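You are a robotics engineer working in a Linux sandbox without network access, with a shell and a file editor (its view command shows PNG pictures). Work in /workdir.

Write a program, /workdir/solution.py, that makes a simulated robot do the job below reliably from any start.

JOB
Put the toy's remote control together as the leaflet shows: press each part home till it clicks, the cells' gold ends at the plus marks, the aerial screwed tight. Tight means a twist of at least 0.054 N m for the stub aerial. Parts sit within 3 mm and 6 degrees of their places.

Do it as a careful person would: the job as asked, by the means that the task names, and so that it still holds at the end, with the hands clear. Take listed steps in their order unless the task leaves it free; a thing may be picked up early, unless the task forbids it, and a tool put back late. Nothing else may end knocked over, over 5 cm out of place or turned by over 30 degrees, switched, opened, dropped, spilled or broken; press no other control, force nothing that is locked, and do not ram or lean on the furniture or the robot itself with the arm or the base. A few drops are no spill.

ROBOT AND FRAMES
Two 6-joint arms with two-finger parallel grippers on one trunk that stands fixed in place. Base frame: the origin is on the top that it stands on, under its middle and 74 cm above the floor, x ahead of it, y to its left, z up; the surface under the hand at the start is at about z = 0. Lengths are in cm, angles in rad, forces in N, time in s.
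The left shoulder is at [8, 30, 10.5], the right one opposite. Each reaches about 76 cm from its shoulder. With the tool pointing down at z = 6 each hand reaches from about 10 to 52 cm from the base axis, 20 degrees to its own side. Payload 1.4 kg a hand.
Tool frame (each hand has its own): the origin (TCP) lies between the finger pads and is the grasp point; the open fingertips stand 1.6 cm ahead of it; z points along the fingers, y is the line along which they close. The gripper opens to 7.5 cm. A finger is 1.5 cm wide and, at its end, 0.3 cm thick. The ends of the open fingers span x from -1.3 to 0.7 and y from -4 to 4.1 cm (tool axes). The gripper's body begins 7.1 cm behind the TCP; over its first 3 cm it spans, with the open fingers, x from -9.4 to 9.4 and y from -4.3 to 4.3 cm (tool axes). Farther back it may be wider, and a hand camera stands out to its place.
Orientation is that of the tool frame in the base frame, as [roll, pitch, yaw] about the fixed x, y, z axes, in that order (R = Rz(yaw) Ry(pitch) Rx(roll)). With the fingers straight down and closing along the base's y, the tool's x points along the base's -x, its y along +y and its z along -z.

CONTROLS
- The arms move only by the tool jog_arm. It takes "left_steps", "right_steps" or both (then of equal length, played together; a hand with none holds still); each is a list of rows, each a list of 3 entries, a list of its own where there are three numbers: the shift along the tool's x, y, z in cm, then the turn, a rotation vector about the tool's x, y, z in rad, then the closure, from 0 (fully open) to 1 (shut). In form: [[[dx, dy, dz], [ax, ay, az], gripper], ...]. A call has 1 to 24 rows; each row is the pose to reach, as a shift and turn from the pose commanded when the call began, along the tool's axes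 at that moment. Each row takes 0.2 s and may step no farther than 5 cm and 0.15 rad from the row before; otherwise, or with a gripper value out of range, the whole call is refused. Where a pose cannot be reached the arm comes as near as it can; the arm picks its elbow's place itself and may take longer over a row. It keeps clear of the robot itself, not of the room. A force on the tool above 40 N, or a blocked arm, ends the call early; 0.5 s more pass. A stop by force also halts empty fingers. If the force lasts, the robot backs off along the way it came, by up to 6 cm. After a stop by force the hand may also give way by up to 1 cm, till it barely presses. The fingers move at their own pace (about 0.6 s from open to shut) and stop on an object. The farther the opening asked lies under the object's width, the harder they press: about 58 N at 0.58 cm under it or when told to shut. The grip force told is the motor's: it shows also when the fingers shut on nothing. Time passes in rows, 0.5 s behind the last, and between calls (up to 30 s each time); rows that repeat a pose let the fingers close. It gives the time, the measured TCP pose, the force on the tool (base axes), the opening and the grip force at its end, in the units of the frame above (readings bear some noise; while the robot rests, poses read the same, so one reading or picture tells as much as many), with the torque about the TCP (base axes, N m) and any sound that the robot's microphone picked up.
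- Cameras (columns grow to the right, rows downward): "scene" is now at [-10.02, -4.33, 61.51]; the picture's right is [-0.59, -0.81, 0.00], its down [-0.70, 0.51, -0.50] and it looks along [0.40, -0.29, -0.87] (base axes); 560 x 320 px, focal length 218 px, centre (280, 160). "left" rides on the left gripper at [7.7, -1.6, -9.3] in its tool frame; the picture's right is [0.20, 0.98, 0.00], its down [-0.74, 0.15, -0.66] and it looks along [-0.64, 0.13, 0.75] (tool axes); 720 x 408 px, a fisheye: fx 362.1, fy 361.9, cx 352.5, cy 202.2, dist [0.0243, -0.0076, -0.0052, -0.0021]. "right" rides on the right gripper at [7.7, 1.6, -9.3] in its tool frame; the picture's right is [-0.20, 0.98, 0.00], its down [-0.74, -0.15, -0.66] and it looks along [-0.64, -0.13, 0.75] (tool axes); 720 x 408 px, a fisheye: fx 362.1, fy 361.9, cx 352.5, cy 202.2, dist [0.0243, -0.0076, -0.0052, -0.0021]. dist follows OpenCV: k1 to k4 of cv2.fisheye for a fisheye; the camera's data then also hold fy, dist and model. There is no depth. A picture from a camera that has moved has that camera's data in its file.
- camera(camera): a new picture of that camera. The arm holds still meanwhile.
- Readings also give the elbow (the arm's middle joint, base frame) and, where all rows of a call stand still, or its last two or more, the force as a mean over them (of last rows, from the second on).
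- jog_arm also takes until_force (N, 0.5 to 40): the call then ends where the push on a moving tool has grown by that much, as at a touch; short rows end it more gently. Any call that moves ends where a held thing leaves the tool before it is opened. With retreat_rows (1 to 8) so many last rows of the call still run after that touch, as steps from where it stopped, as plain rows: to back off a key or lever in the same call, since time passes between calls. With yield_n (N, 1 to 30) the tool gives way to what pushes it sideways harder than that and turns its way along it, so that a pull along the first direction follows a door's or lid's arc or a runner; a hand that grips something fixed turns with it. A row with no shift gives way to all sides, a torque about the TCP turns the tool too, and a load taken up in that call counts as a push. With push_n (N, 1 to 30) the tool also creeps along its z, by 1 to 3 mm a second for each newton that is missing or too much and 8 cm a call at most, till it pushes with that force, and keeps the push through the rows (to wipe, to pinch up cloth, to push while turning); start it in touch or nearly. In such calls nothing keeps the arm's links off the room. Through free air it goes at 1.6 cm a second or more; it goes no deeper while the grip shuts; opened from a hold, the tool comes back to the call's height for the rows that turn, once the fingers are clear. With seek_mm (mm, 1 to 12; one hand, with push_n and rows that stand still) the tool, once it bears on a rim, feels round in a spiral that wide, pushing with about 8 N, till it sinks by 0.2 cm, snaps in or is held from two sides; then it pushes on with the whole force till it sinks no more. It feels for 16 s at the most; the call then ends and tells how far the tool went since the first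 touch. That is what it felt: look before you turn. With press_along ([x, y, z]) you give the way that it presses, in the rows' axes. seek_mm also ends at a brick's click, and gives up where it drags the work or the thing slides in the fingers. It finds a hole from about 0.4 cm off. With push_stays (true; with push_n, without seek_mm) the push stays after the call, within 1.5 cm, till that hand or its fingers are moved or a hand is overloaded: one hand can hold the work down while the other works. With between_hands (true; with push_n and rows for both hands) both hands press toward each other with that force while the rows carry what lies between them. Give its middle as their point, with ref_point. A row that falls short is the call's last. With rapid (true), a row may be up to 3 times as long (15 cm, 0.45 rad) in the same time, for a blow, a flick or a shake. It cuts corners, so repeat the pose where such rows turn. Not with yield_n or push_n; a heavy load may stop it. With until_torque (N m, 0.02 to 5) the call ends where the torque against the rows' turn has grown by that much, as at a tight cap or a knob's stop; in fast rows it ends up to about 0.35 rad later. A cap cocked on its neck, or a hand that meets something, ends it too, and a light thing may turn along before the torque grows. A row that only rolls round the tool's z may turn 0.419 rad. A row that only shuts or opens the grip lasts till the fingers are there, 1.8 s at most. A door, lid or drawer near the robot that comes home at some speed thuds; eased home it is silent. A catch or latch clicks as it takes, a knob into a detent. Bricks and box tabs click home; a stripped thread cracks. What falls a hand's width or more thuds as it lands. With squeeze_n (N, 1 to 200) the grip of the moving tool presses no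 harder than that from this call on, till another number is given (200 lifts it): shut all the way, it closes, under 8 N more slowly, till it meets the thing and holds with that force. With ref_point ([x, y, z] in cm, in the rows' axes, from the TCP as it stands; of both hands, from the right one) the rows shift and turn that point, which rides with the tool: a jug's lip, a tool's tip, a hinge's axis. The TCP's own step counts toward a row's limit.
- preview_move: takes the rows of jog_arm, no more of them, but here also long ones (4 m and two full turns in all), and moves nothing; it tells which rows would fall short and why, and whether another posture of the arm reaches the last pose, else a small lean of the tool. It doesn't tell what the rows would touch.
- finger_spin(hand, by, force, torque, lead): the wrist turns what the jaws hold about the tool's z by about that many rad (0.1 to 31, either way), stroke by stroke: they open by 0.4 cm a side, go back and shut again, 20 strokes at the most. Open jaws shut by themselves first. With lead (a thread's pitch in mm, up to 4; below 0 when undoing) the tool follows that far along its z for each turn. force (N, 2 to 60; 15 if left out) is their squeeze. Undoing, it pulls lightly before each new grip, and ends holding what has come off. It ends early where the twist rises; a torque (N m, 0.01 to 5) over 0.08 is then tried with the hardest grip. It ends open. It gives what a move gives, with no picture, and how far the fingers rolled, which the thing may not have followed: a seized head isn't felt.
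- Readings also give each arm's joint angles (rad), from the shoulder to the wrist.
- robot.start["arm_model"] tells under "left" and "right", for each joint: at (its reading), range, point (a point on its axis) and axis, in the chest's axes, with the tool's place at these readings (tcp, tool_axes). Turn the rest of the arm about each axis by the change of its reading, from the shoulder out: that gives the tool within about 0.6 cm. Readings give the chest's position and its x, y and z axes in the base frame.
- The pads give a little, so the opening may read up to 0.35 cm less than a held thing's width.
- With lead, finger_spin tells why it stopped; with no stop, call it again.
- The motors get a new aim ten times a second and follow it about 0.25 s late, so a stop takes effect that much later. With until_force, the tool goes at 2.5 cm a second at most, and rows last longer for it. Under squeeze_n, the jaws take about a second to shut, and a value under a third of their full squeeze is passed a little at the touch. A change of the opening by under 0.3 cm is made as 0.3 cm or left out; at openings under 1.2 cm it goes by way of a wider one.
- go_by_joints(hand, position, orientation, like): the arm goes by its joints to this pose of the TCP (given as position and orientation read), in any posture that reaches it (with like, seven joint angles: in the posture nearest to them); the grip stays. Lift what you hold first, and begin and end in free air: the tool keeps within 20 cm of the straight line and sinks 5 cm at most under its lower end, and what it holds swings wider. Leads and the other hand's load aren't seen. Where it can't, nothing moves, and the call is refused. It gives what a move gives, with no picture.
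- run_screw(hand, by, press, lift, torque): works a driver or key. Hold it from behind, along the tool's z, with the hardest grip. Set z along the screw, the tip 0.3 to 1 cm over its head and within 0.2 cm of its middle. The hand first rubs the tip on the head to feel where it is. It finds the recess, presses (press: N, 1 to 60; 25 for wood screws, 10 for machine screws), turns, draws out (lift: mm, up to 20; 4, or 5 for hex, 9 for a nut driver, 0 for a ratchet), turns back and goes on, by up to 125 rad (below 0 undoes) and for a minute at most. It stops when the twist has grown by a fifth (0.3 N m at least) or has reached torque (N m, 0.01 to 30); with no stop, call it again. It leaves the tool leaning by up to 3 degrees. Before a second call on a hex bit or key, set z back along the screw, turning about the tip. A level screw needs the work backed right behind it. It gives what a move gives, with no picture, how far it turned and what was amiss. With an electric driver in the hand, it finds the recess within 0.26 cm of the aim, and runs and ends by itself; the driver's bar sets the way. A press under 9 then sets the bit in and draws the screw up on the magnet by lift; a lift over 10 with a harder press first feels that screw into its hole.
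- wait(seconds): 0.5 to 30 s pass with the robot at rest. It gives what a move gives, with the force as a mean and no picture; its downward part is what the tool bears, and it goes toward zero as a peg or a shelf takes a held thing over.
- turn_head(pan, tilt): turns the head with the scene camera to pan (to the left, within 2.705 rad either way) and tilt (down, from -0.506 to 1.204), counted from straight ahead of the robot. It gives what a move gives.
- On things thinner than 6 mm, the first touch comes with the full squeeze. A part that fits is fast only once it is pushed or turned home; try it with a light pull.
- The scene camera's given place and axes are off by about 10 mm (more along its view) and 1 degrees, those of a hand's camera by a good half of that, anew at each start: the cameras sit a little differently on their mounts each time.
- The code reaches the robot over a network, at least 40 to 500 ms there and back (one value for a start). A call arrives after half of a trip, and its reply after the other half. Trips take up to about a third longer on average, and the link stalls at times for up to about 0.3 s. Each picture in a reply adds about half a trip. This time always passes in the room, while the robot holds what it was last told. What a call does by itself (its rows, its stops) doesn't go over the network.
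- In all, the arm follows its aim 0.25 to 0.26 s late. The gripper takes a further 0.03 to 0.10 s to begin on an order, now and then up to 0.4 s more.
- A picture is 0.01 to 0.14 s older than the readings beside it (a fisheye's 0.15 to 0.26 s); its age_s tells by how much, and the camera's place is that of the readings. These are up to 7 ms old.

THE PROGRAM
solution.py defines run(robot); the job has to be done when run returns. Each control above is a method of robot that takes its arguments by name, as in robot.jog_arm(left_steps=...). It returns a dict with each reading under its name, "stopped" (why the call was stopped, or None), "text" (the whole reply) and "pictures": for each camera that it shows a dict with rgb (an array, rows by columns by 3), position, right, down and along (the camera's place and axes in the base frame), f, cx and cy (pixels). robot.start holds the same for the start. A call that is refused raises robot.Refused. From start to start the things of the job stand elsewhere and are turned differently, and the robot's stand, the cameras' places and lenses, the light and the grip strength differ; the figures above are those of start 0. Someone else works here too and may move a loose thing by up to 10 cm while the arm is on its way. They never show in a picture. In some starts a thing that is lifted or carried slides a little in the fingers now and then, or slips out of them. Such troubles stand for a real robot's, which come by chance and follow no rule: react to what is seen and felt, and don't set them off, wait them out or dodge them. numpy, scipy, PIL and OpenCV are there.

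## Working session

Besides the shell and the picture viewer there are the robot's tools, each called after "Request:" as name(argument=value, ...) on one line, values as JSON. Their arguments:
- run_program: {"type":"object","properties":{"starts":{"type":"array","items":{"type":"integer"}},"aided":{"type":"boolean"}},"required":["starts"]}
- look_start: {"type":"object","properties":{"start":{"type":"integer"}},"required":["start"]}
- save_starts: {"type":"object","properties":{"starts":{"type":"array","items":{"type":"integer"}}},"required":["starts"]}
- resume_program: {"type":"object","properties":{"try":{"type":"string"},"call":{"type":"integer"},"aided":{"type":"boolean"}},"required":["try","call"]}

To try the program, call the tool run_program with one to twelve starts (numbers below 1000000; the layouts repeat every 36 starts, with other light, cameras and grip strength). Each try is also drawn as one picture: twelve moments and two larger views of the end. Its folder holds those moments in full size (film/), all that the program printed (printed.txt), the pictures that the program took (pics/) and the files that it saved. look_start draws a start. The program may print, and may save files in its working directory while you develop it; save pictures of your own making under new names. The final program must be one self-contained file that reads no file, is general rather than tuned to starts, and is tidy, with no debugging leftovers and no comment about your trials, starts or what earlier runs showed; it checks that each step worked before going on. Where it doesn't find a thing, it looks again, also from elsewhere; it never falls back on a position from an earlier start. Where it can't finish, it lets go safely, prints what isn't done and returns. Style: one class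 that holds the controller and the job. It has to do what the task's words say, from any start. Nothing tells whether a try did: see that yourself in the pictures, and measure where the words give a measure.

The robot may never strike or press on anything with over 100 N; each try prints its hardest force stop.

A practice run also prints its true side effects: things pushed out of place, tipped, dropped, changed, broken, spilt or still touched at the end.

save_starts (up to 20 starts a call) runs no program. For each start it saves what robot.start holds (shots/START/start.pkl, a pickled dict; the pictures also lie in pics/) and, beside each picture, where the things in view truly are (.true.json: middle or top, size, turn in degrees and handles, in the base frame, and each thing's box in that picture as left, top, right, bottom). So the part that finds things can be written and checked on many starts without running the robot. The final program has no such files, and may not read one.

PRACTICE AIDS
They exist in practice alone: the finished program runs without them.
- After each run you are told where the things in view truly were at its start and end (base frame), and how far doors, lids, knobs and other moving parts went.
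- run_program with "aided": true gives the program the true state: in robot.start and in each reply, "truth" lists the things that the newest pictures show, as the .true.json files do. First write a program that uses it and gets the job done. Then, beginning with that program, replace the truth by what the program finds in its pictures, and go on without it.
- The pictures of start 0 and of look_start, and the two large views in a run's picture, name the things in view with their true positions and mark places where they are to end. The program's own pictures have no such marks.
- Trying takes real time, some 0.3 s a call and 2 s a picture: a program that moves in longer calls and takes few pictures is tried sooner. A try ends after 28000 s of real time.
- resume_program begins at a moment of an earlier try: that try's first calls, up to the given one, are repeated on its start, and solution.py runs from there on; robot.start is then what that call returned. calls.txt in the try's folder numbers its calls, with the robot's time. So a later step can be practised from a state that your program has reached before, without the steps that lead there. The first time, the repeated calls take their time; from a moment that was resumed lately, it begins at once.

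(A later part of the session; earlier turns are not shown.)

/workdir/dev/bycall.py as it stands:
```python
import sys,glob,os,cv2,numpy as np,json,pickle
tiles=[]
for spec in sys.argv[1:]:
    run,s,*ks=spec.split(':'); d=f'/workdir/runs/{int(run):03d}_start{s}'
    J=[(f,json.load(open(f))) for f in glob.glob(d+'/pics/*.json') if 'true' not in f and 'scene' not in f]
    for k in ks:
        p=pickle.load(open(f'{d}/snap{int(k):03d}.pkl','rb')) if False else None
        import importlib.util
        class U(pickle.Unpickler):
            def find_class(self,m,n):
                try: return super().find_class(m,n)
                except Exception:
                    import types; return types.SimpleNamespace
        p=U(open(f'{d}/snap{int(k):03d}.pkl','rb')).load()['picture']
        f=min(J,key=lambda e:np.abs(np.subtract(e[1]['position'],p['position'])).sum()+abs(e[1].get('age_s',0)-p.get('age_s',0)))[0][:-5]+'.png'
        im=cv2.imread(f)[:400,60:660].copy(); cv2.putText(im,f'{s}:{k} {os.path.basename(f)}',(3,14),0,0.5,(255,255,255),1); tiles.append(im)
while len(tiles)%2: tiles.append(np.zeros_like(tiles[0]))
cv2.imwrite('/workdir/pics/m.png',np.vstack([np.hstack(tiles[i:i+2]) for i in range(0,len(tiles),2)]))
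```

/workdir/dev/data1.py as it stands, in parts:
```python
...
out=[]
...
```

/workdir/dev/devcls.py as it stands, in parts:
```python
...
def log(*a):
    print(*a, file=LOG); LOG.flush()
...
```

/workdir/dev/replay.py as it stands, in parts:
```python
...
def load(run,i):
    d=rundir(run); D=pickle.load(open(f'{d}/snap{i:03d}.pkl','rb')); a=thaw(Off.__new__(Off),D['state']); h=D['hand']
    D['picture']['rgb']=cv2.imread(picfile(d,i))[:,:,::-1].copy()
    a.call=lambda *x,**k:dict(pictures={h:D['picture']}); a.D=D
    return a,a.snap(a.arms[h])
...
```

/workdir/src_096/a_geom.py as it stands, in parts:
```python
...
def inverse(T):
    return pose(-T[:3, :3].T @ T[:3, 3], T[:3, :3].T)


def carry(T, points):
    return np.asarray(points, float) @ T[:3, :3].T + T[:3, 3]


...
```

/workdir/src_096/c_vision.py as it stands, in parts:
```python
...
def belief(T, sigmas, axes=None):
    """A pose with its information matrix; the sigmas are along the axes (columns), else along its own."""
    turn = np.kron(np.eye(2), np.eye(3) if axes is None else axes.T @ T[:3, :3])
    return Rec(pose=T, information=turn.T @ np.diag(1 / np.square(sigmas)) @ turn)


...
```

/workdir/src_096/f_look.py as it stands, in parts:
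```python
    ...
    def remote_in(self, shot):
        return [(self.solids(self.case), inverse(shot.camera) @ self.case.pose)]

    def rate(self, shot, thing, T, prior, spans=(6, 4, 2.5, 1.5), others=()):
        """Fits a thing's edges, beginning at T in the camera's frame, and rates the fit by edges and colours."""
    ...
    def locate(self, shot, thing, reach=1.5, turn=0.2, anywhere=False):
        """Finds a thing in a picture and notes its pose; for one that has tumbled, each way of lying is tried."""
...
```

```bash
cd /workdir && cat > dev/t_lid.py <<'E'
exec(open('/workdir/dev/replay.py').read())
import re,sys
rows=[]
part=int(sys.argv[1])
dirs=[d for d in sorted(glob.glob('/workdir/runs/0[7-9]*_start*')) if 78<=int(os.path.basename(d)[:3])<=98 and os.path.exists(d+'/log.txt')]
for d in dirs[part::2]:
    L=open(d+'/log.txt').read().split('\n'); run=f'{int(os.path.basename(d)[:3])}:{d.split("start")[1]}'
    for i,l in enumerate(L):
        if l.startswith('   drop ') and re.fullmatch(r'-?[0-9.]+', l.split()[-1]):
            tap=[x for x in L[max(0,i-6):i] if x.startswith('   TAP')]; tr=[x for x in L[max(0,i-6):i] if 'truth' in x]
            if not tap or not tr: continue
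            t=eval(tr[-1].strip()[6:])
            if not t or t[0][3]>90: continue
            t=t[0]; n=int(tap[-1].split()[1][1:])
            try: a,shot=load(run,n)
            except Exception as e: print(run,'skip',e); continue
            arm=shot.arm; p=arm.held
            rc=a.locate(shot,a.case,anywhere=True)
            if rc is None: continue
            view=inverse(arm.mount); axes=view[:3,:3]; out=[]
            for sig in ([0.15,0.06,0.02,0.008,0.03,0.012],[0.15,0.06,0.02,0.06,0.03,0.012],[0.3,0.1,0.3,0.06,0.03,0.012]):
                r=a.rate(shot,p,view@p.in_tool,belief(view@p.anchor,sig,axes),(4,2.5,1.5),a.remote_in(shot))
                rel=inverse(rc.pose)@r.pose; c=carry(rel,(0,0,0.6)); up=rel[:3,2]
                out.append(np.r_[c,np.degrees(-up[1]),np.degrees(up[0]),r.quality])
            side=np.sign((inverse(rc.pose))[0,3])
            rows.append((run,n,t,float(l.split()[-1]),side,out))
pickle.dump(rows,open(f'/tmp/lid{part}.pkl','wb'))
E
(timeout 500 python dev/t_lid.py 0 & timeout 500 python dev/t_lid.py 1; wait) 2>&1 | tail; cat > /tmp/ev.py <<'E'
import pickle,numpy as np
np.set_printoptions(suppress=True,linewidth=200,precision=2)
R=pickle.load(open('/tmp/lid0.pkl','rb'))+pickle.load(open('/tmp/lid1.pkl','rb'))
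print(len(R))
T=np.array([r[2][0] for r in R]); S=np.array([r[4] for r in R]); O=np.array([r[5] for r in R])
for k in range(3):
    e=O[:,k,:3]-T
    for s in (1,-1): print(k,s,(S==s).sum(),'mean',e[S==s].mean(0),'sd',e[S==s].std(0))
for r in sorted(R,key=lambda r:-r[2][3])[:14]: print(r[0],r[1],r[2],r[3],r[4],*[o for o in r[5]])
print()
for r in sorted(R,key=lambda r:-abs(r[2][0][0]))[:14]: print(r[0],r[1],r[2],r[3],r[4],*[o for o in r[5]])
E
python /tmp/ev.py
```

```text
100
0 1 69 mean [-0.03 -0.01 -0.07] sd [0.07 0.04 0.09]
0 -1 31 mean [ 0.01 -0.04 -0.06] sd [0.1  0.05 0.1 ]
1 1 69 mean [-0.03 -0.01 -0.07] sd [0.07 0.04 0.09]
1 -1 31 mean [ 0.02 -0.03 -0.06] sd [0.09 0.05 0.1 ]
2 1 69 mean [-0.03 -0.01 -0.07] sd [0.08 0.05 0.12]
2 -1 31 mean [-0.01 -0.04 -0.03] sd [0.07 0.05 0.08]
78:197 925 ([0.29, -1.89, 2.4], [1.7, 3.2], 0, 5) -0.19 -1.0 [-0.04 -1.89  2.63  0.57  1.24  0.89] [-0.02 -1.88  2.63  3.77  1.16  0.94] [ 0.2  -1.95  2.42  4.94  0.28  0.96]
97:302 948 ([-0.01, -1.88, 2.4], [1.7, 3.1], -180, 4) 0.3 1.0 [ 0.03 -1.91  2.38 -0.36  0.14  0.96] [ 0.02 -1.89  2.37  1.9   0.17  0.91] [ 0.01 -1.89  2.34  1.81  0.25  0.93]
84:249 927 ([-0.0, -1.94, 2.5], [1.7, 3.3], 0, 4) 0.49 1.0 [-0.03 -1.9   2.33  0.44 -0.31  0.88] [-0.04 -1.89  2.33  2.2  -0.44  0.84] [-0.04 -1.89  2.32  2.18 -0.44  0.85]
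98:313 954 ([0.2, -1.91, 2.6], [1.7, 3.4], 0, 4) 0.12 1.0 [ 0.07 -1.89  2.33  0.05  0.14  0.89] [ 0.06 -1.89  2.31 -1.24  0.27  0.91] [ 0.04 -1.88  2.27 -1.48  0.4   0.89]
78:198 958 ([-0.05, -1.84, 2.2], [1.5, 2.9], 0, 3) 0.22 1.0 [-0.05 -1.91  2.16 -0.05 -0.01  0.93] [-0.06 -1.87  2.11  4.86  0.09  0.93] [-0.05 -1.91  2.16  0.41 -0.05  0.96]
81:223 976 ([0.08, -1.84, 2.6], [1.9, 3.3], 0, 3) 0.55 1.0 [ 0.05 -1.91  2.5  -0.46  0.15  0.97] [ 0.03 -1.89  2.48  1.68  0.2   0.94] [ 0.02 -1.89  2.46  1.66  0.26  0.93]
82:235 909 ([-0.06, -1.92, 2.4], [1.7, 3.1], -180, 3) 0.21 -1.0 [-0.05 -1.95  2.29  0.17 -0.13  0.91] [-0.05 -1.95  2.29  0.27 -0.12  0.91] [-0.06 -1.96  2.3   0.32 -0.11  0.91]
98:320 1144 ([-0.03, -1.92, 2.6], [1.8, 3.3], 0, 3) 0.53 1.0 [-0.04 -1.91  2.47 -0.34 -0.14  0.94] [-0.04 -1.91  2.47  0.36 -0.16  0.92] [-0.03 -1.91  2.49  0.5  -0.23  0.9 ]
80:204 884 ([0.03, -1.91, 2.3], [1.6, 3.1], 0, 3) 0.36 1.0 [-0.02 -1.94  2.29 -0.01 -0.17  0.91] [-0.01 -1.94  2.29  0.64 -0.23  0.91] [-0.01 -1.94  2.3   0.67 -0.24  0.9 ]
80:212 935 ([0.03, -1.91, 2.3], [1.7, 3.0], 0, 3) 0.32 1.0 [-0.02 -1.89  2.21 -0.73  0.45  0.96] [-0.01 -1.89  2.22  0.25  0.41  0.96] [-0.01 -1.88  2.21  0.27  0.42  0.96]
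98:315 972 ([0.06, -1.86, 2.4], [1.7, 3.0], 0, 3) 0.44 1.0 [ 0.05 -1.91  2.32  0.09  0.35  0.96] [ 0.05 -1.91  2.32  0.84  0.36  0.95] [ 0.02 -1.9   2.26  0.24  0.53  0.95]
98:319 941 ([0.1, -1.91, 2.5], [1.8, 3.3], 0, 3) 0.52 1.0 [ 0.02 -1.91  2.47 -0.85 -0.38  0.96] [-0.01 -1.87  2.41  3.54 -0.13  0.91] [-0.03 -1.86  2.38  3.41 -0.09  0.91]
80:207 994 ([-0.09, -1.92, 2.6], [1.9, 3.3], 0, 2) 0.26 1.0 [-0.02 -1.94  2.64 -0.48  0.41  0.84] [-0.02 -1.94  2.64  0.36  0.49  0.93] [-0.09 -1.92  2.53  0.04  0.93  0.96]
81:219 1016 ([0.1, -1.88, 2.4], [1.7, 3.1], -180, 2) 0.39 1.0 [ 0.07 -1.9   2.41 -0.48 -0.13  0.97] [ 0.07 -1.9   2.41 -0.74 -0.11  0.97] [ 0.08 -1.91  2.45 -0.72 -0.24  0.97]

78:197 925 ([0.29, -1.89, 2.4], [1.7, 3.2], 0, 5) -0.19 -1.0 [-0.04 -1.89  2.63  0.57  1.24  0.89] [-0.02 -1.88  2.63  3.77  1.16  0.94] [ 0.2  -1.95  2.42  4.94  0.28  0.96]
97:304 929 ([0.24, -1.91, 2.5], [1.8, 3.3], -180, 1) 0.05 1.0 [ 0.08 -1.92  2.4   1.46 -0.2   0.93] [ 0.09 -1.91  2.4   3.47 -0.27  0.92] [ 0.1  -1.91  2.41  3.58 -0.33  0.92]
98:313 954 ([0.2, -1.91, 2.6], [1.7, 3.4], 0, 4) 0.12 1.0 [ 0.07 -1.89  2.33  0.05  0.14  0.89] [ 0.06 -1.89  2.31 -1.24  0.27  0.91] [ 0.04 -1.88  2.27 -1.48  0.4   0.89]
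89:274 1332 ([-0.19, -1.93, 2.4], [1.8, 3.1], 0, 0) -0.07 1.0 [ 0.09 -1.98  2.05  0.15 -0.52  0.74] [ 0.09 -1.99  2.04 -2.14 -0.26  0.73] [ 0.08 -2.02  1.92 -1.9  -0.92  0.74]
98:322 957 ([0.14, -1.91, 2.4], [1.7, 3.1], -180, 2) 0.27 1.0 [ 0.06 -1.94  2.34  0.01 -0.04  0.96] [ 0.06 -1.93  2.35  1.37 -0.16  0.94] [ 0.06 -1.93  2.36  1.45 -0.25  0.95]
81:226 1007 ([0.13, -1.88, 2.6], [2.0, 3.3], 0, 0) 0.69 -1.0 [-0.01 -2.    2.75 -0.29  0.27  0.92] [-0.01 -2.01  2.75 -0.82  0.25  0.92] [-0.05 -2.02  2.79 -0.75  0.38  0.92]
82:234 872 ([0.13, -1.88, 2.6], [1.8, 3.3], 0, 1) 0.38 1.0 [-0.06 -1.92  2.39  0.4   0.19  0.95] [-0.03 -1.94  2.43 -1.72 -0.05  0.91] [-0.11 -1.89  2.29  1.53  0.63  0.95]
78:202 1025 ([-0.12, -1.92, 2.6], [2.0, 3.3], 0, 0) 0.62 -1.0 [-0.04 -1.93  2.56  0.14 -0.04  0.96] [-0.04 -1.93  2.56 -0.61 -0.01  0.97] [-0.1  -1.91  2.61 -0.12  0.14  0.97]
78:197 903 ([-0.12, -1.97, 2.6], [1.9, 3.3], 0, 1) 0.2 -1.0 [-0.01 -1.97  2.45 -0.15  0.01  0.9 ] [-0.07 -1.97  2.47 -3.1   0.24  0.95] [-0.11 -1.95  2.52 -3.16  0.36  0.92]
80:214 964 ([0.12, -1.94, 2.3], [1.7, 3.0], -180, 1) 0.19 1.0 [ 0.03 -1.91  2.35 -0.1  -0.21  0.97] [ 0.03 -1.91  2.34  0.4  -0.21  0.97] [ 0.04 -1.91  2.37  0.14 -0.35  0.98]
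89:272 892 ([0.12, -1.94, 2.4], [1.7, 3.1], -180, 1) 0.31 1.0 [ 0.01 -1.92  2.28  0.31  0.23  0.95] [ 0.01 -1.92  2.28  0.81  0.22  0.94] [-0.02 -1.9   2.23  0.95  0.42  0.94]
92:286 970 ([0.12, -1.94, 2.4], [1.7, 3.1], -180, 1) 0.41 1.0 [-0.06 -1.87  2.15 -0.17  1.14  0.97] [-0.06 -1.87  2.15 -0.12  1.12  0.97] [-0.04 -1.87  2.21  0.16  0.77  0.97]
84:241 1056 ([0.11, -1.86, 2.8], [2.1, 3.5], -180, 0) 0.72 -1.0 [ 0.03 -1.96  2.82  0.19  0.03  0.93] [ 0.03 -1.96  2.83 -0.49  0.03  0.93] [ 0.01 -1.97  2.85 -0.48  0.07  0.93]
89:270 917 ([0.11, -1.92, 2.6], [1.8, 3.4], -1, 1) 0.31 1.0 [ 0.04 -1.94  2.45 -0.07  0.09  0.9 ] [ 0.04 -1.94  2.44 -0.71  0.09  0.9 ] [ 0.05 -1.95  2.46 -0.65 -0.    0.91]
```

```bash
cd /workdir && sed -n 135,222p src/b_parts.py; python dev/bycall.py 98:313:925:933; cp pics/m.png pics/m1.png; python dev/bycall.py 99:313:1099:1105; python -c "
import cv2,numpy as np
cv2.imwrite('pics/m.png',np.vstack([cv2.imread('pics/m1.png'),cv2.imread('pics/m.png')]))"
```

```text
def upright(name):
    return name.replace("lying ", "").replace("propped ", "").replace("upturned ", "")


def reshape(thing, name, astray=False):
    thing.name, thing.kind, thing.astray = name, KINDS[name], astray


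def grasp(x, tip, yaw, pitch=0.0):
    """The tool in a part's frame, with its fingertips at that x and height; at yaw 0 it closes along the part's y."""
    turn = rotation(yaw * EZ) @ rotation(pitch * EY) @ DOWN
    return pose((x, 0, tip + 0.45 * abs(np.sin(pitch))), turn) @ pose((-0.05, 0, -TIP))


def poke(yaw, pitch):
    """The tool with the lowest part of its fingertips at the origin."""
    return pose(turn=rotation(yaw * EZ) @ rotation(pitch * EY) @ DOWN) @ pose((0.5 * np.sign(pitch) - TIP_X, 0, -TIP))


def grasps(width, spots, tip, yaws=(0, PI), pitches=(0, -0.2, 0.2, -0.4, 0.4, -0.6, 0.6), ground=0.0, spare=1.6):
    """Ways to hold a part; spots are x and cost, ground is the height of what lies under the open fingertips."""
    return [Rec(tool=grasp(x, tip, yaw, pitch), width=width, cost=cost + 3 * abs(pitch), ground=ground, spare=spare,
                feels=True) for x, cost in spots for yaw in yaws for pitch in pitches]


def slanted(hold, slant, opening):
    """A hold leant sideways, so that one fingertip stands that much higher than the other."""
    tips = pose(carry(hold.tool, (0.05, 0, TIP)))
    lift = max(0, hold.ground + 0.05 + 0.6 * abs(slant) - tips[2, 3])
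    lean = pose(turn=slant / opening * np.cross(EZ, hold.tool[:3, 1]))
    return shifted(tips @ lean @ inverse(tips) @ hold.tool, lift * EZ)


ROUND = np.arange(12) * PI / 6
GRASPS = {
    "case": grasps(6.2, [(0, 0), (2.5, 0.5), (-2.5, 0.5)], 0.3),
    "board": grasps(1.79, [(1.9, 0)], 0.4, ground=0.16, spare=0.75)
    + grasps(1.62, [(1.85, 4)], 0.35, (PI / 2, -PI / 2), ground=0.16),
    "switch": grasps(2.0, [(0, 0)], 0.28, ROUND[::3]),
    "button": grasps(1.16, [(0, 0)], 0.9, ROUND),
    "module": grasps(2.6, [(0, 0)], 0.28),
    "face cover": grasps(3.8, [(0, 0)], 0.7),
    "knob": grasps(1.5, [(0, 0)], 0.3, ROUND),
    "aerial": grasps(1.36, [(0, 0)], 0.5, ROUND, (0,)),
    "cell": grasps(1.38, [(0, 0), (1.2, 0.8), (-1.2, 0.8)], -0.25, ground=-CELL_RADIUS),
    "battery cover": grasps(2.35, [(-3, 0)], 0.8, (0,)) + grasps(2.35, [(3, 0)], 0.8, (PI,)),
}


def add_lying(name, roll, spot, width, tip, foot, leans, solids=None, axis=np.eye(4)):
    """Adds the kind and the holds of a part that has rolled about the x of axis, onto its side, its tip or its head.

    It is held at the height spot of its own, with the fingertips that high over the table. Set down on an edge at one
    of the leans, it falls upright, or from its head onto its side.
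    """
    solids, rolled = moved(inverse(axis), solids or KINDS[upright(name)].solids), pose(turn=roll * EX)
    low, high = bounds(moved(rolled, solids))
    lying = shifted(rolled, (0, -(low[1] + high[1]) / 2, -low[2]))
    form = KINDS[name] = kind(moved(axis @ lying, solids), KINDS[upright(name)].colours)
    form.frame, form.fallen = axis @ lying @ inverse(axis), "lying " * (roll == PI) + upright(name)
    tipped = [axis @ pose(-foot * EY, lean * EX) @ pose(foot * EY) for lean in leans]
    form.tipped = [shifted(T, -bounds(moved(T, solids))[0][2] * EZ) @ inverse(axis @ lying) for T in tipped]
    across = axis @ flat(0, carry(lying, spot * EZ)[1], 0, -PI / 2)
    GRASPS[name] = [Rec(tool=across @ grasp(0, tip, yaw, lean * np.cos(yaw)), width=width, ground=0.0,
                        cost=abs(lean - 0.6) / 2 + 9 * (lean > 0.6) * (lean - 0.6), spare=1.6, feels=tip < 0.4)
                    for yaw in (0, PI) for lean in (0.7, 0.6, 0.5, 0.4, 0.2, 0, -0.2, -0.4, -0.6)]


SWITCH_ON_SIDE = switch_solids(block(0, 1.001, 2, 0.002, 0, 0.9, PALE))
add_lying("lying switch", PI / 2, 0.5, 2.0, 0.4, 1.0, (0.37, 0.55), SWITCH_ON_SIDE)
add_lying("propped switch", PI / 2 + 0.43, 0.5, 2.0, 0.4, 1.0, (0.37, 0.55), SWITCH_ON_SIDE)
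add_lying("lying knob", PI / 2, 0.55, 1.5, 0.25, 0.75, (0.37, 0.55))
add_lying("upturned knob", PI, 0.55, 1.5, 0.25, 0.75, (1.88,))
add_lying("lying button", PI / 2 + 0.22, 1.2, 1.16, 0.15, 0.815, (0.37, 0.55))
add_lying("lying aerial", PI / 2 + 0.06, 4.6, 0.53, 0.05, 0.666, (0.04,))
add_lying("lying module", PI / 2, 0.43, 2.6, 0.35, 0.65, (0.45, 0.7), axis=flat(0, 0, 0, PI / 2))
add_lying("upturned module", PI, 0.43, 2.6, 0.25, 0.65, (1.88,), axis=flat(0, 0, 0, PI / 2))
KINDS["upturned knob"].period, KINDS["upturned module"].period = 0, PI
OTHER_END_UP = {"knob": "upturned knob", "upturned knob": "knob",
                "module": "upturned module", "upturned module": "module"}

# The patch of a part's underside in which its bores lie, and how much darker than the rest they are at the least.
BORES = {"knob": ((0.35, 0.35, 0), 0.75), "module": ((0.25, 0.9, 0), 0.5)}

PUSHES = (8, 12, 17, 22, 27, 31)
GRIP, THREAD, TIGHT = 55, 8 * PI, 0.054
```

View /workdir/pics/m.png

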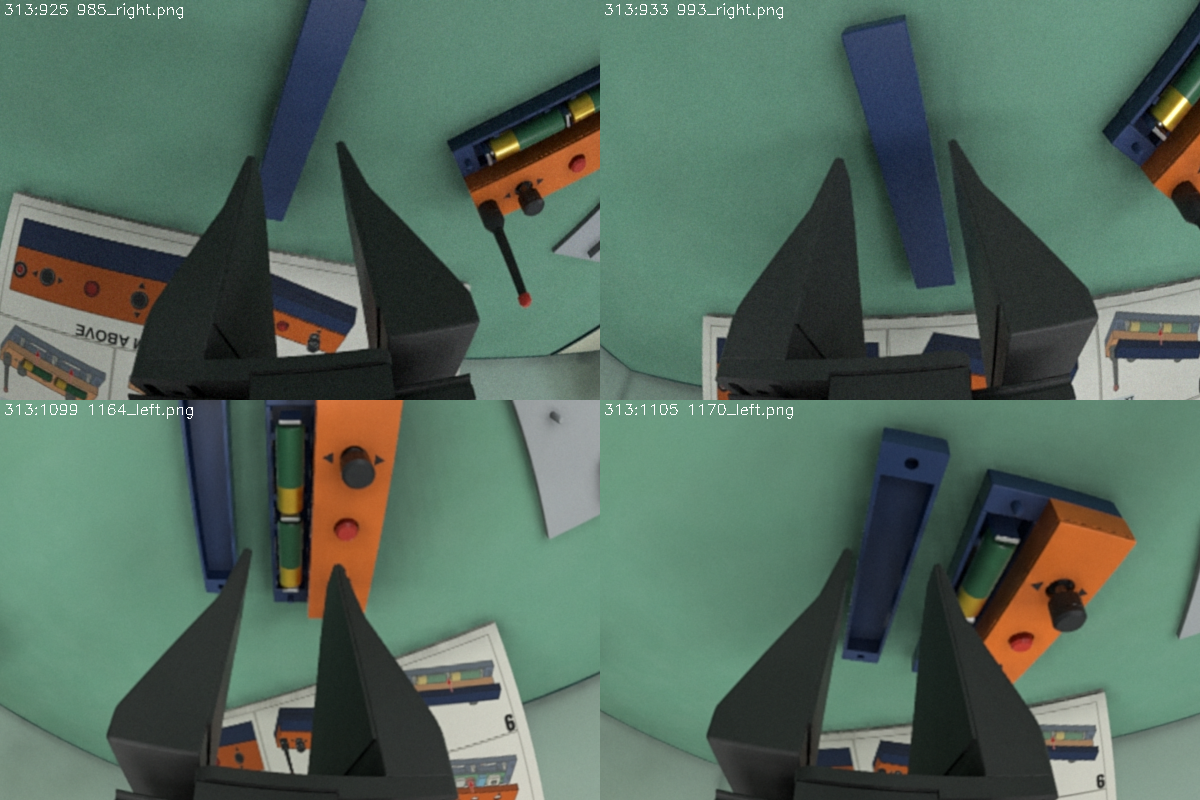

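```bash
cd /workdir && sed -n 1,130p src/e_motion.py; sed -n 172,254p src/e_motion.py
```

```text
# ---------------------------------------------------------------- the controller and the job

TROUBLES = (RuntimeError, ValueError, cv2.error)


class Assembler:
    """Drives the two arms and does the job. A step that goes wrong raises RuntimeError."""

    def __init__(self, robot):
        self.robot = robot
        self.reading = robot.start
        self.random = np.random.default_rng(1)
        self.arms = {}
        for hand in HANDS:
            arm = self.arms[hand] = arm_of(robot.start["arm_model"][hand], np.array(robot.start["chest position"]))
            arm.hand, arm.closure, arm.held, arm.span, arm.caution, arm.trail = hand, 0.0, None, 0.0, 3.0, []
        self.things = [new_thing(name) for name in LARGE + SMALL]
        self.case, self.rest, self.face = self.things[:3]
        self.sightings, self.groups, self.plus = [], 0, np.zeros(2)
        self.clicked, self.latched = False, 0
        self.shunned, self.busy, self.station, self.thread = [], self.arms["right"], None, None
        self.stand = [(flat(-2, 0), (-5, -5, 0), (5, 5, 2.5)), (flat(-2, 0), (-5, -4.2, 0), (4.2, 4.2, 70))]
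        self.fences = [(flat(*arm.points[0, :2]), (-3.3, -10, 0), (3.3, 10, 6.4)) for arm in self.arms.values()]
        self.fences += [(T, np.add(low, 0.8), np.subtract(high, 0.8)) for T, low, high in self.stand]
        self.stand += [(flat(*arm.points[0, :2]), (-3.3, -width, 0), (3.3, width, height))
                       for arm in self.arms.values() for width, height in ((10, 0.35), (3.3, 5))]
        self.room = []

    # ------------------------------------------------------------ where the arms are

    def other(self, arm):
        return self.arms[HANDS[1 - HANDS.index(arm.hand)]]

    def joints(self, arm):
        """The true joint angles as far as they are known: the readings and the fitted offsets."""
        return backward(arm, shifted(tool_of(self.reading, arm.hand), arm.shift)) + arm.bias

    def tool(self, arm):
        return forward(arm, self.joints(arm))

    def opening(self, arm):
        return self.reading[arm.hand + "_opening"]

    def remote(self):
        """The case and what has been fitted to it."""
        return [self.case] + [t for t in self.things if t.seated is not None]

    def boxes(self, skip=()):
        """Boxes around the things that lie about; till the aerial is found, it may stand anywhere.

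        While a part is astray, each solid of the remote has a box of its own.
        """
        boxes, fine = [], any(t.astray for t in self.things)
        for t in self.things:
            if t.pose is not None and t.holder is None and not any(t is s for s in skip):
                apart = fine and (t is self.case or t.seated is not None)
                extents = [bounds([s]) for s in t.kind.solids] if apart else [(t.kind.low, t.kind.high)]
                boxes += [(t.pose, *extent) for extent in extents]
        unknown = any(t.name == "aerial" and t.pose is None for t in self.things)
        return boxes + [(flat(0, 0), (-99, -99, -9), (99, 99, 7))] * unknown

    def may_lie(self, spots):
        """Tells for each spot whether it is on the table and not taken up by the robot or the leaflet."""
        below = spots * (1, 1, 0) - 5 * EZ
        return (box_gaps(self.room, below) > -2) & (box_gaps([column(*box) for box in self.stand], below) > 0)

    def balls(self, arm, joints, opening=None):
        """Centres and radii of balls around the links and the gripper's body."""
        body, _ = hand_balls(arm.hand, self.opening(arm) if opening is None else opening)
        links, tools = arm_balls(arm, joints)
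        return np.concatenate([links, carry_all(tools, body[:, :3])], -2), np.r_[arm.radii, body[:, 3]]

    def clearance(self, arm, joints, opening=None, skip=(), load=True, partner=True):
        """Three gaps for each posture: of the whole arm from the room, of the fingers and load from the parts, and of
        the hand from the fences that the robot keeps around itself, which go by the joints' readings."""
        if len(joints) > 200:
            return np.hstack([self.clearance(arm, half, opening, skip, load, partner)
                              for half in np.array_split(joints, 2)])
        opening = self.opening(arm) if opening is None else opening
        joints = np.where(np.isnan(joints), arm.home, joints)
        centres, radii = self.balls(arm, joints, opening)
        body, tips = hand_balls(arm.hand, opening)
        gripper = np.vstack([body[4:], tips[::3]])
        as_read = carry_all(forward(arm, joints - arm.bias), gripper[:, :3]) - arm.shift
        fenced = (box_gaps(self.fences, as_read) - gripper[:, 3]).min(1)
        if load and arm.held is not None:
            part = arm.held.kind
            grid = lattice(np.eye(3), (part.high - part.low) / 2, (4, 1, 1)) + part.middle
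            tips = np.vstack([tips, np.c_[carry(arm.held.in_tool, grid), np.zeros(len(grid))]])
        ends = carry_all(forward(arm, joints), tips[:, :3])
        boxes = self.boxes(skip) + self.stand
        moving, sizes = np.concatenate([centres, ends], 1), np.r_[radii, tips[:, 3]]
        hand, upper = len(arm.radii), np.flatnonzero(arm.links < 2)
        gaps = [(box_gaps(self.room, moving) - sizes).min(1) - arm.caution,
                (np.minimum(box_gaps(boxes, centres[:, 3:]), centres[:, 3:, 2]) - radii[3:]).min(1),
                ball_gaps(moving[:, hand:], sizes[hand:], centres[:, upper], radii[upper]) + 0.3,
                (centres[:, hand - 1, :2] - arm.points[0, :2]) @ (1, 1j) * np.exp(-1j * joints[:, 0]) - 6]
        other = self.other(arm)
        others, other_radii = self.balls(other, self.joints(other))
        if partner:
            other_tips = hand_balls(other.hand, self.opening(other))[1][::3]
            others = np.vstack([others, carry(self.tool(other), other_tips[:, :3])])
            gaps.append(ball_gaps(moving, sizes, others, np.r_[other_radii, other_tips[:, 3]]) - 2.5 - other.caution)
        else:
            gaps.append(ball_gaps(moving, sizes, other.points[1] + np.outer((-1.5, 4, 9), EZ), np.full(3, 7.5)))
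        near = (np.minimum(box_gaps(boxes, ends), ends[..., 2] + (len(skip) > 0) * 9) - tips[:, 3]).min(1)
        return np.real(gaps).min(0), near - arm.caution, np.minimum(fenced, gaps[2])

    # ------------------------------------------------------------ moving

    def call(self, control, **arguments):
        try:
            reply = getattr(self.robot, control)(**arguments)
        except self.robot.Refused as refusal:
            raise RuntimeError(f"{control} was refused: {refusal}") from None
        if "left_position" in reply:
            self.reading = reply
        clicks = reply["text"].count("snap") + reply["text"].count("click")
        self.clicked |= clicks > 0
        self.latched += clicks - reply["text"].count("pop")
        return reply

    def steps(self, arm, rows):
        return {arm.hand + "_steps": [[row[:3].tolist(), row[3:].tolist(), arm.closure] for row in rows]}

    def empty(self, arm):
        return self.opening(arm) < arm.span / 2

            count = int(np.cumprod(leeway(arm, backward(arm, lifts)) > 0).sum())
            if not count or self.move(arm, lifts[count - 1], within=0.6):
                return

    def route(self, arm, goal, margin):
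        """A joint path to the goal that keeps clear, found among the arm's latest postures and random ones.

        For each bearing of the arm the postures with the most room are kept, since these lead through narrows.
        """
        start = self.joints(arm)
        at_ends = self.clearance(arm, np.array([start, goal]))
        needs = [min(gaps.min() - 0.3, most) for gaps, most in zip(at_ends, margin)]

        def spare(postures):
            return np.min(np.transpose(self.clearance(arm, postures)) - needs, 1)

        def between(a, b):
            return np.linspace(a, b, int(np.max(abs(b - a) * (25, 25, 20, 12, 12, 8))) + 3)

        if spare(between(start, goal)).min() >= 0:
            return between(start, goal)
        shares = np.clip(self.random.uniform(-0.3, 1.3, (2500, 1)), 0, 1)
        scatter = self.random.normal(size=(2500, 6)) * self.random.uniform(0.1, 1, (2500, 1))
        nodes = start + shares * (goal - start) + scatter * (0.4, 0.5, 0.5, 0.4, 0.2, 0.6)
        nodes = np.vstack(arm.trail + [nodes[(leeway(arm, nodes) > 0.04) & (nodes[:, 2] > 0.7)]])
        gaps = spare(nodes)
        nodes, gaps, bearings = nodes[gaps >= 0], gaps[gaps >= 0], np.round(nodes[gaps >= 0, 0] / 0.15)
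        ranks = ((bearings[:, None] == bearings) & (gaps[:, None] < gaps)).sum(1)
        nodes = np.vstack([start, goal, nodes[(ranks < 3) | (np.arange(len(nodes)) < 45)]])
        costs = np.linalg.norm((nodes[:, None] - nodes) * (1, 1, 1, 0.6, 0.6, 0.3), axis=2) + 0.1
        checked = {}
        for _ in range(400):
            before = dijkstra(costs, indices=1, return_predecessors=True)[1]
            if before[0] < 0:
                break
            legs = [(0, before[0])]
            while legs[-1][1] != 1:
                legs.append((legs[-1][1], before[legs[-1][1]]))
            for a, b in legs:
                if (a, b) not in checked:
                    checked[a, b] = spare(between(nodes[a], nodes[b])).min() >= 0
                if not checked[a, b]:
                    costs[a, b] = costs[b, a] = 0
                    break
            else:
                return np.vstack([between(nodes[a], nodes[b]) for a, b in legs])
        return None

    def way(self, arm, goal):
        path = self.route(arm, goal, (3.0, 2.5, 3.2))
        return self.route(arm, goal, (1.2, 1.0, 1.5)) if path is None else path

    def go(self, arm, goal):
        """Takes the arm through free air to true joint angles."""
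        for _ in range(3):
            path = self.way(arm, goal)
            if path is not None and self.play(arm, path):
                arm.trail = (list(path[::-4]) + arm.trail)[:20]
                return
            self.rise(arm, 2)
        raise RuntimeError(f"the {arm.hand} arm finds no way")

    def make_room(self, arm, postures):
        """Folds the other arm away if it stands near any of these postures."""
        other = self.other(arm)
        centres, radii = self.balls(arm, np.asarray(postures))
        centres, radii = centres.reshape(-1, 3), np.tile(radii, len(centres))
        if other.held is not None or ball_gaps(*self.balls(other, self.joints(other)), centres, radii) > 9:
            return
        parks = np.array([(yaw, swing, bend, 1.0, PI / 2, 0) for yaw in np.arange(-1.4, 1.5, 0.2)
                          for swing, bend in ((-0.7, 2.1), (-0.3, 1.7), (0.0, 1.6))])
        room, near, _ = self.clearance(other, parks)
        gaps = np.minimum(ball_gaps(*self.balls(other, parks), centres, radii), 16)
        merits = gaps + 6 * np.minimum(room, 3) + 6 * np.minimum(near, 3) - 2 * abs(parks[:, 0])
        self.go(other, parks[merits.argmax()])

    def travel(self, arm, goal):
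        joints = backward(arm, goal)
        if leeway(arm, joints) < 0:
            raise RuntimeError("a pose is out of reach")
        self.make_room(arm, np.linspace(self.joints(arm), joints, 4))
        self.go(arm, joints)
```

```bash
cd /workdir && sed -n 1,127p src/g_plan.py; sed -n 115,175p src/i_find.py
```

```text
    # ------------------------------------------------------------ planning

    def awkwardness(self, arm, tools, opening, skip, lift=4.5, back=False):
        """What it costs to come to each tool pose, from above or along the fingers; infinite where that can't be done.

        Poses like those in which the present step has gone wrong cost more. The fingers may brush what lies beside a
        part that is astray.
        """
        stack = np.stack([withdrawn(tools, distance, back) for distance in (0, lift / 3, lift)])
        joints = backward(arm, stack)
        slack = leeway(arm, joints).min(0)
        costs = np.where(slack > 0.03, 4 * np.maximum(0.2 - slack, 0), np.inf)
        able = np.isfinite(costs)
        if able.any():
            room, near, fenced = [gaps.reshape(3, -1).min(0) for gaps in self.clearance(
                arm, joints[:, able].reshape(-1, 6), opening, skip, load=False, partner=False)]
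            least = -0.6 if any(t.astray for t in skip) else 0.08
            crowding = 0.5 * np.maximum(3.2 - room, 0) ** 2 + 2.5 * np.maximum(2 - fenced, 0)
            crowding += 2 * np.maximum(0.6 - near, 0) + 12 * np.maximum(-near, 0)
            costs[able] += np.where((room > 0.7) & (near > least) & (fenced > -1), crowding, np.inf)
        for hand, tool in self.shunned:
            costs += (hand == arm.hand) * np.exp(-(((tools - tool) / (0.6, 0.6, 0.6, 10)) ** 2).sum((1, 2)))
        return costs

    def pick_options(self, thing):
        """For each arm and hold: the cost of taking a thing where it lies, the opening and the tool's pose on it.

        The more often the step has gone wrong, the more of the choice is left to chance.
        """
        holds = GRASPS[thing.name]
        wide, narrow = np.minimum(holds[0].width + np.array([holds[0].spare, 0.75]), 7.5)
        support = self.support(thing, thing.pose[:2, 3])
        skip = [thing, self.rest] if support.raised else [thing]
        styles = [(wide, 0, 0, 0), (narrow, 0, 0, 0.4), (narrow, 0.7, 0, 3), (narrow, -0.7, 0, 3)]
        if thing.astray:
            styles += [(narrow, slant, lift, 0.5 + 3 * lift) for slant in (0, 0.3, -0.3) for lift in (0, 0.2)]
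        costs, openings, approaches = [], [], []
        for opening, slant, lift, extra in styles:
            sink = 0.1 * (thing.name == "cell" and not support.firm)
            tools = shifted(np.array([slanted(hold, slant, opening) for hold in holds]), (lift - sink) * EZ)
            extra = extra + self.random.uniform(0, 0.6 * len(self.shunned), len(tools))
            costs.append([self.awkwardness(arm, thing.pose @ tools, opening, skip, thing.kind.lift, not support.raised)
                          + extra for arm in self.arms.values()])
            openings.append(opening)
            approaches.append(tools)
        best = np.argmin(costs, 0)
        return Rec(costs=np.min(costs, 0) + [hold.cost for hold in holds],
                   openings=np.array(openings)[best] + [hold.width - holds[0].width for hold in holds],
                   approaches=np.array(approaches)[best, np.arange(len(holds))])

    def place_costs(self, thing, goals, skip=(), suits=None):
        """For each goal, arm and hold: the cost of setting a thing there; suits rates the tool poses for an arm."""
        holds = GRASPS[thing.name]
        tools = (np.asarray(goals)[:, None] @ np.array([hold.tool for hold in holds])).reshape(-1, 4, 4)
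        costs = []
        for arm in self.arms.values():
            extra = suits(arm, tools) if suits else np.zeros(len(tools))
            able = np.isfinite(extra)
            extra[able] += self.awkwardness(arm, tools[able], holds[0].width + 0.6, [thing, *skip])
            costs.append(extra.reshape(len(goals), -1))
        return np.stack(costs, 1)

    def plan(self, thing, picks, places):
        """The cheapest way to take a thing straight to one of the goals that the costs of places are for."""
        totals = picks.costs + places
        goal, arm, hold = np.unravel_index(totals.argmin(), totals.shape)
        return Rec(arm=self.arms[HANDS[arm]], hold=GRASPS[thing.name][hold], goal=goal, cost=totals.min(),
                   pick=(arm, hold), opening=picks.openings[arm, hold], approach=picks.approaches[arm, hold])

    def allowed(self, thing, plan):
        """Close to the robot itself, asks it whether the arm may come to the planned hold."""
        arm, back = plan.arm, not self.support(thing, thing.pose[:2, 3]).raised
        joints = backward(arm, np.array([withdrawn(thing.pose @ plan.approach, distance, back)
                                         for distance in (thing.kind.lift, 2.2, -0.2)]))
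        if self.clearance(arm, joints, plan.opening)[2].min() > 4:
            return True
        self.set_opening(arm, plan.opening)
        self.make_room(arm, np.linspace(self.joints(arm), joints[0], 4))
        path = self.way(arm, joints[0])
        if path is None:
            return False
        poses = forward(arm, np.vstack([path[np.linspace(0, len(path) - 1, 16).astype(int)], joints[1:]]) - arm.bias)
        reply = self.call("preview_move", **self.steps(arm, [offset(poses[0], row) for row in poses[1:]]))
        return "every row is in reach" in reply["text"]

    def free_spots(self, thing, near=(24, 0), margin=2.5):
        """Spots on the bare table, the best first, each as the poses in which the thing has room there."""
        grid = lattice(np.eye(3), (14, 44, 0), (7, 22, 0)) + (26, 0, 0)
        poses = np.array([[flat(x, y, thing.kind.stand, yaw) for yaw in ROUND] for x, y, _ in grid])
        body = lattice(np.eye(3), (thing.kind.high - thing.kind.low) / 2, (4, 1, 0)) + thing.kind.middle
        points = carry_all(poses, body) * (1, 1, 0)
        gaps = box_gaps([column(*box) for box in self.boxes([thing]) + self.room + self.stand], points).min(-1)
        costs = np.linalg.norm(grid[:, :2] - near, axis=1) + 2 * np.maximum(margin + 3 - gaps.max(1), 0)
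        return [poses[k][gaps[k] > margin] for k in np.argsort(costs) if gaps[k].max() > margin]

    def relay(self, thing, picks, onward):
        """The best plan for setting a thing down where a hand can take it on; onward are the costs from there."""
        plans, tried = [], []
        for poses in self.free_spots(thing):
            if len(tried) == 14 or plans and plans[0].cost < 0.4 * len(tried) + 2 + picks.costs.min():
                break
            if all(np.linalg.norm(poses[0][:2, 3] - spot) > 5 for spot in tried):
                tried.append(poses[0][:2, 3])
                there = self.place_costs(thing, poses)
                further = (there + onward + [hold.cost for hold in GRASPS[thing.name]]).min((1, 2))
                plan = self.plan(thing, picks, there + np.minimum(further, 20)[:, None, None])
                plan.spot = poses[plan.goal]
                plans = sorted(plans + [plan], key=lambda p: p.cost)
        if not plans or not np.isfinite(plans[0].cost):
            raise RuntimeError(f"no hand can take the {thing.name}")
        return plans[0]

    def choose(self, thing, places, patience):
        """The plan for the next pick: straight to a goal, or else to a spot on the table."""
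        picks = self.pick_options(thing)
        for _ in range(25):
            plan = self.plan(thing, picks, places)
            plan.spot = None
            if plan.cost >= places.min() + patience or not self.support(thing, thing.pose[:2, 3]).firm:
                plan = self.relay(thing, picks, places.min(0))
            self.trace("plan", (thing.name, plan.arm.hand, plan.cost, places.min(), None if plan.spot is None else plan.spot[:2, 3]))
            if self.allowed(thing, plan):
                return plan
            picks.costs[plan.pick] = np.inf
        raise RuntimeError(f"no hand may take the {thing.name}")

            elif not sightings:
                self.tumble(thing)
        if not believed:
            thing.pose = thing.group = None
        return believed

    def find(self, thing):
        """Looks at a thing where it was last seen; if it isn't there, searches the whole table."""
        for _ in range(2):
            if (thing.pose is not None or self.search_table([thing])) and self.inspect(thing):
                return
        raise RuntimeError(f"the {thing.name} is lost")

    def tuned(self):
        return not any(arm.caution for arm in self.arms.values())

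    def tune(self, arm):
        """Looks at a large thing from several postures, which tells how far the joints' readings are off."""
        def unhandy(thing):
            return abs(np.linalg.norm(thing.pose[:2, 3] - arm.points[0, :2]) - 28) + 8 * (thing is self.rest)

        sightings = 0
        for thing in sorted(self.things[:len(LARGE)], key=unhandy):
            for heading, lean, distance in ((0, (0, 0.1), 27), (1.3, (0.3, 0.3), 27), (-1.3, (-0.3, -0.1), 27),
                                            (0, (0, 0.5), 30), (0.4, (0, -0.1), 25)):
                if self.aim(arm, carry(thing.pose, (0, 0, 0.5)), distance=distance, heading=heading, lean=lean):
                    sightings += self.locate(self.snap(arm), thing, 3.0, 0.3, anywhere=True) is not None
            if sightings >= 4:
                arm.caution = 0.0
                return
        raise RuntimeError(f"the {arm.hand} hand's camera shows too little")

    def survey(self):
        """Maps the room and finds the large things, by which the cameras and the arms are calibrated."""
        shots = self.photograph_room()
        self.map_room(shots)
        for arm in self.arms.values():
            self.rise(arm, 16 - self.tool(arm)[2, 3])
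        if not self.search_table(self.things[:len(LARGE)]):
            raise RuntimeError("the case, the covers and the parts rest are not all found")
        for arm in self.arms.values():
            if arm.caution:
                self.tune(arm)
        self.calibrate_head(shots)
        self.map_room(shots)

    def take_stock(self):
        """Finds the small parts, so as to keep clear of them. One that stays hidden is sought when its turn comes."""
        self.search_table(self.things, 2)
        for thing in self.things:
            if thing.pose is None and thing.name == "aerial":
                self.find(thing)
            elif thing.pose is not None and thing.trust < SURE:
                self.inspect(thing)
```

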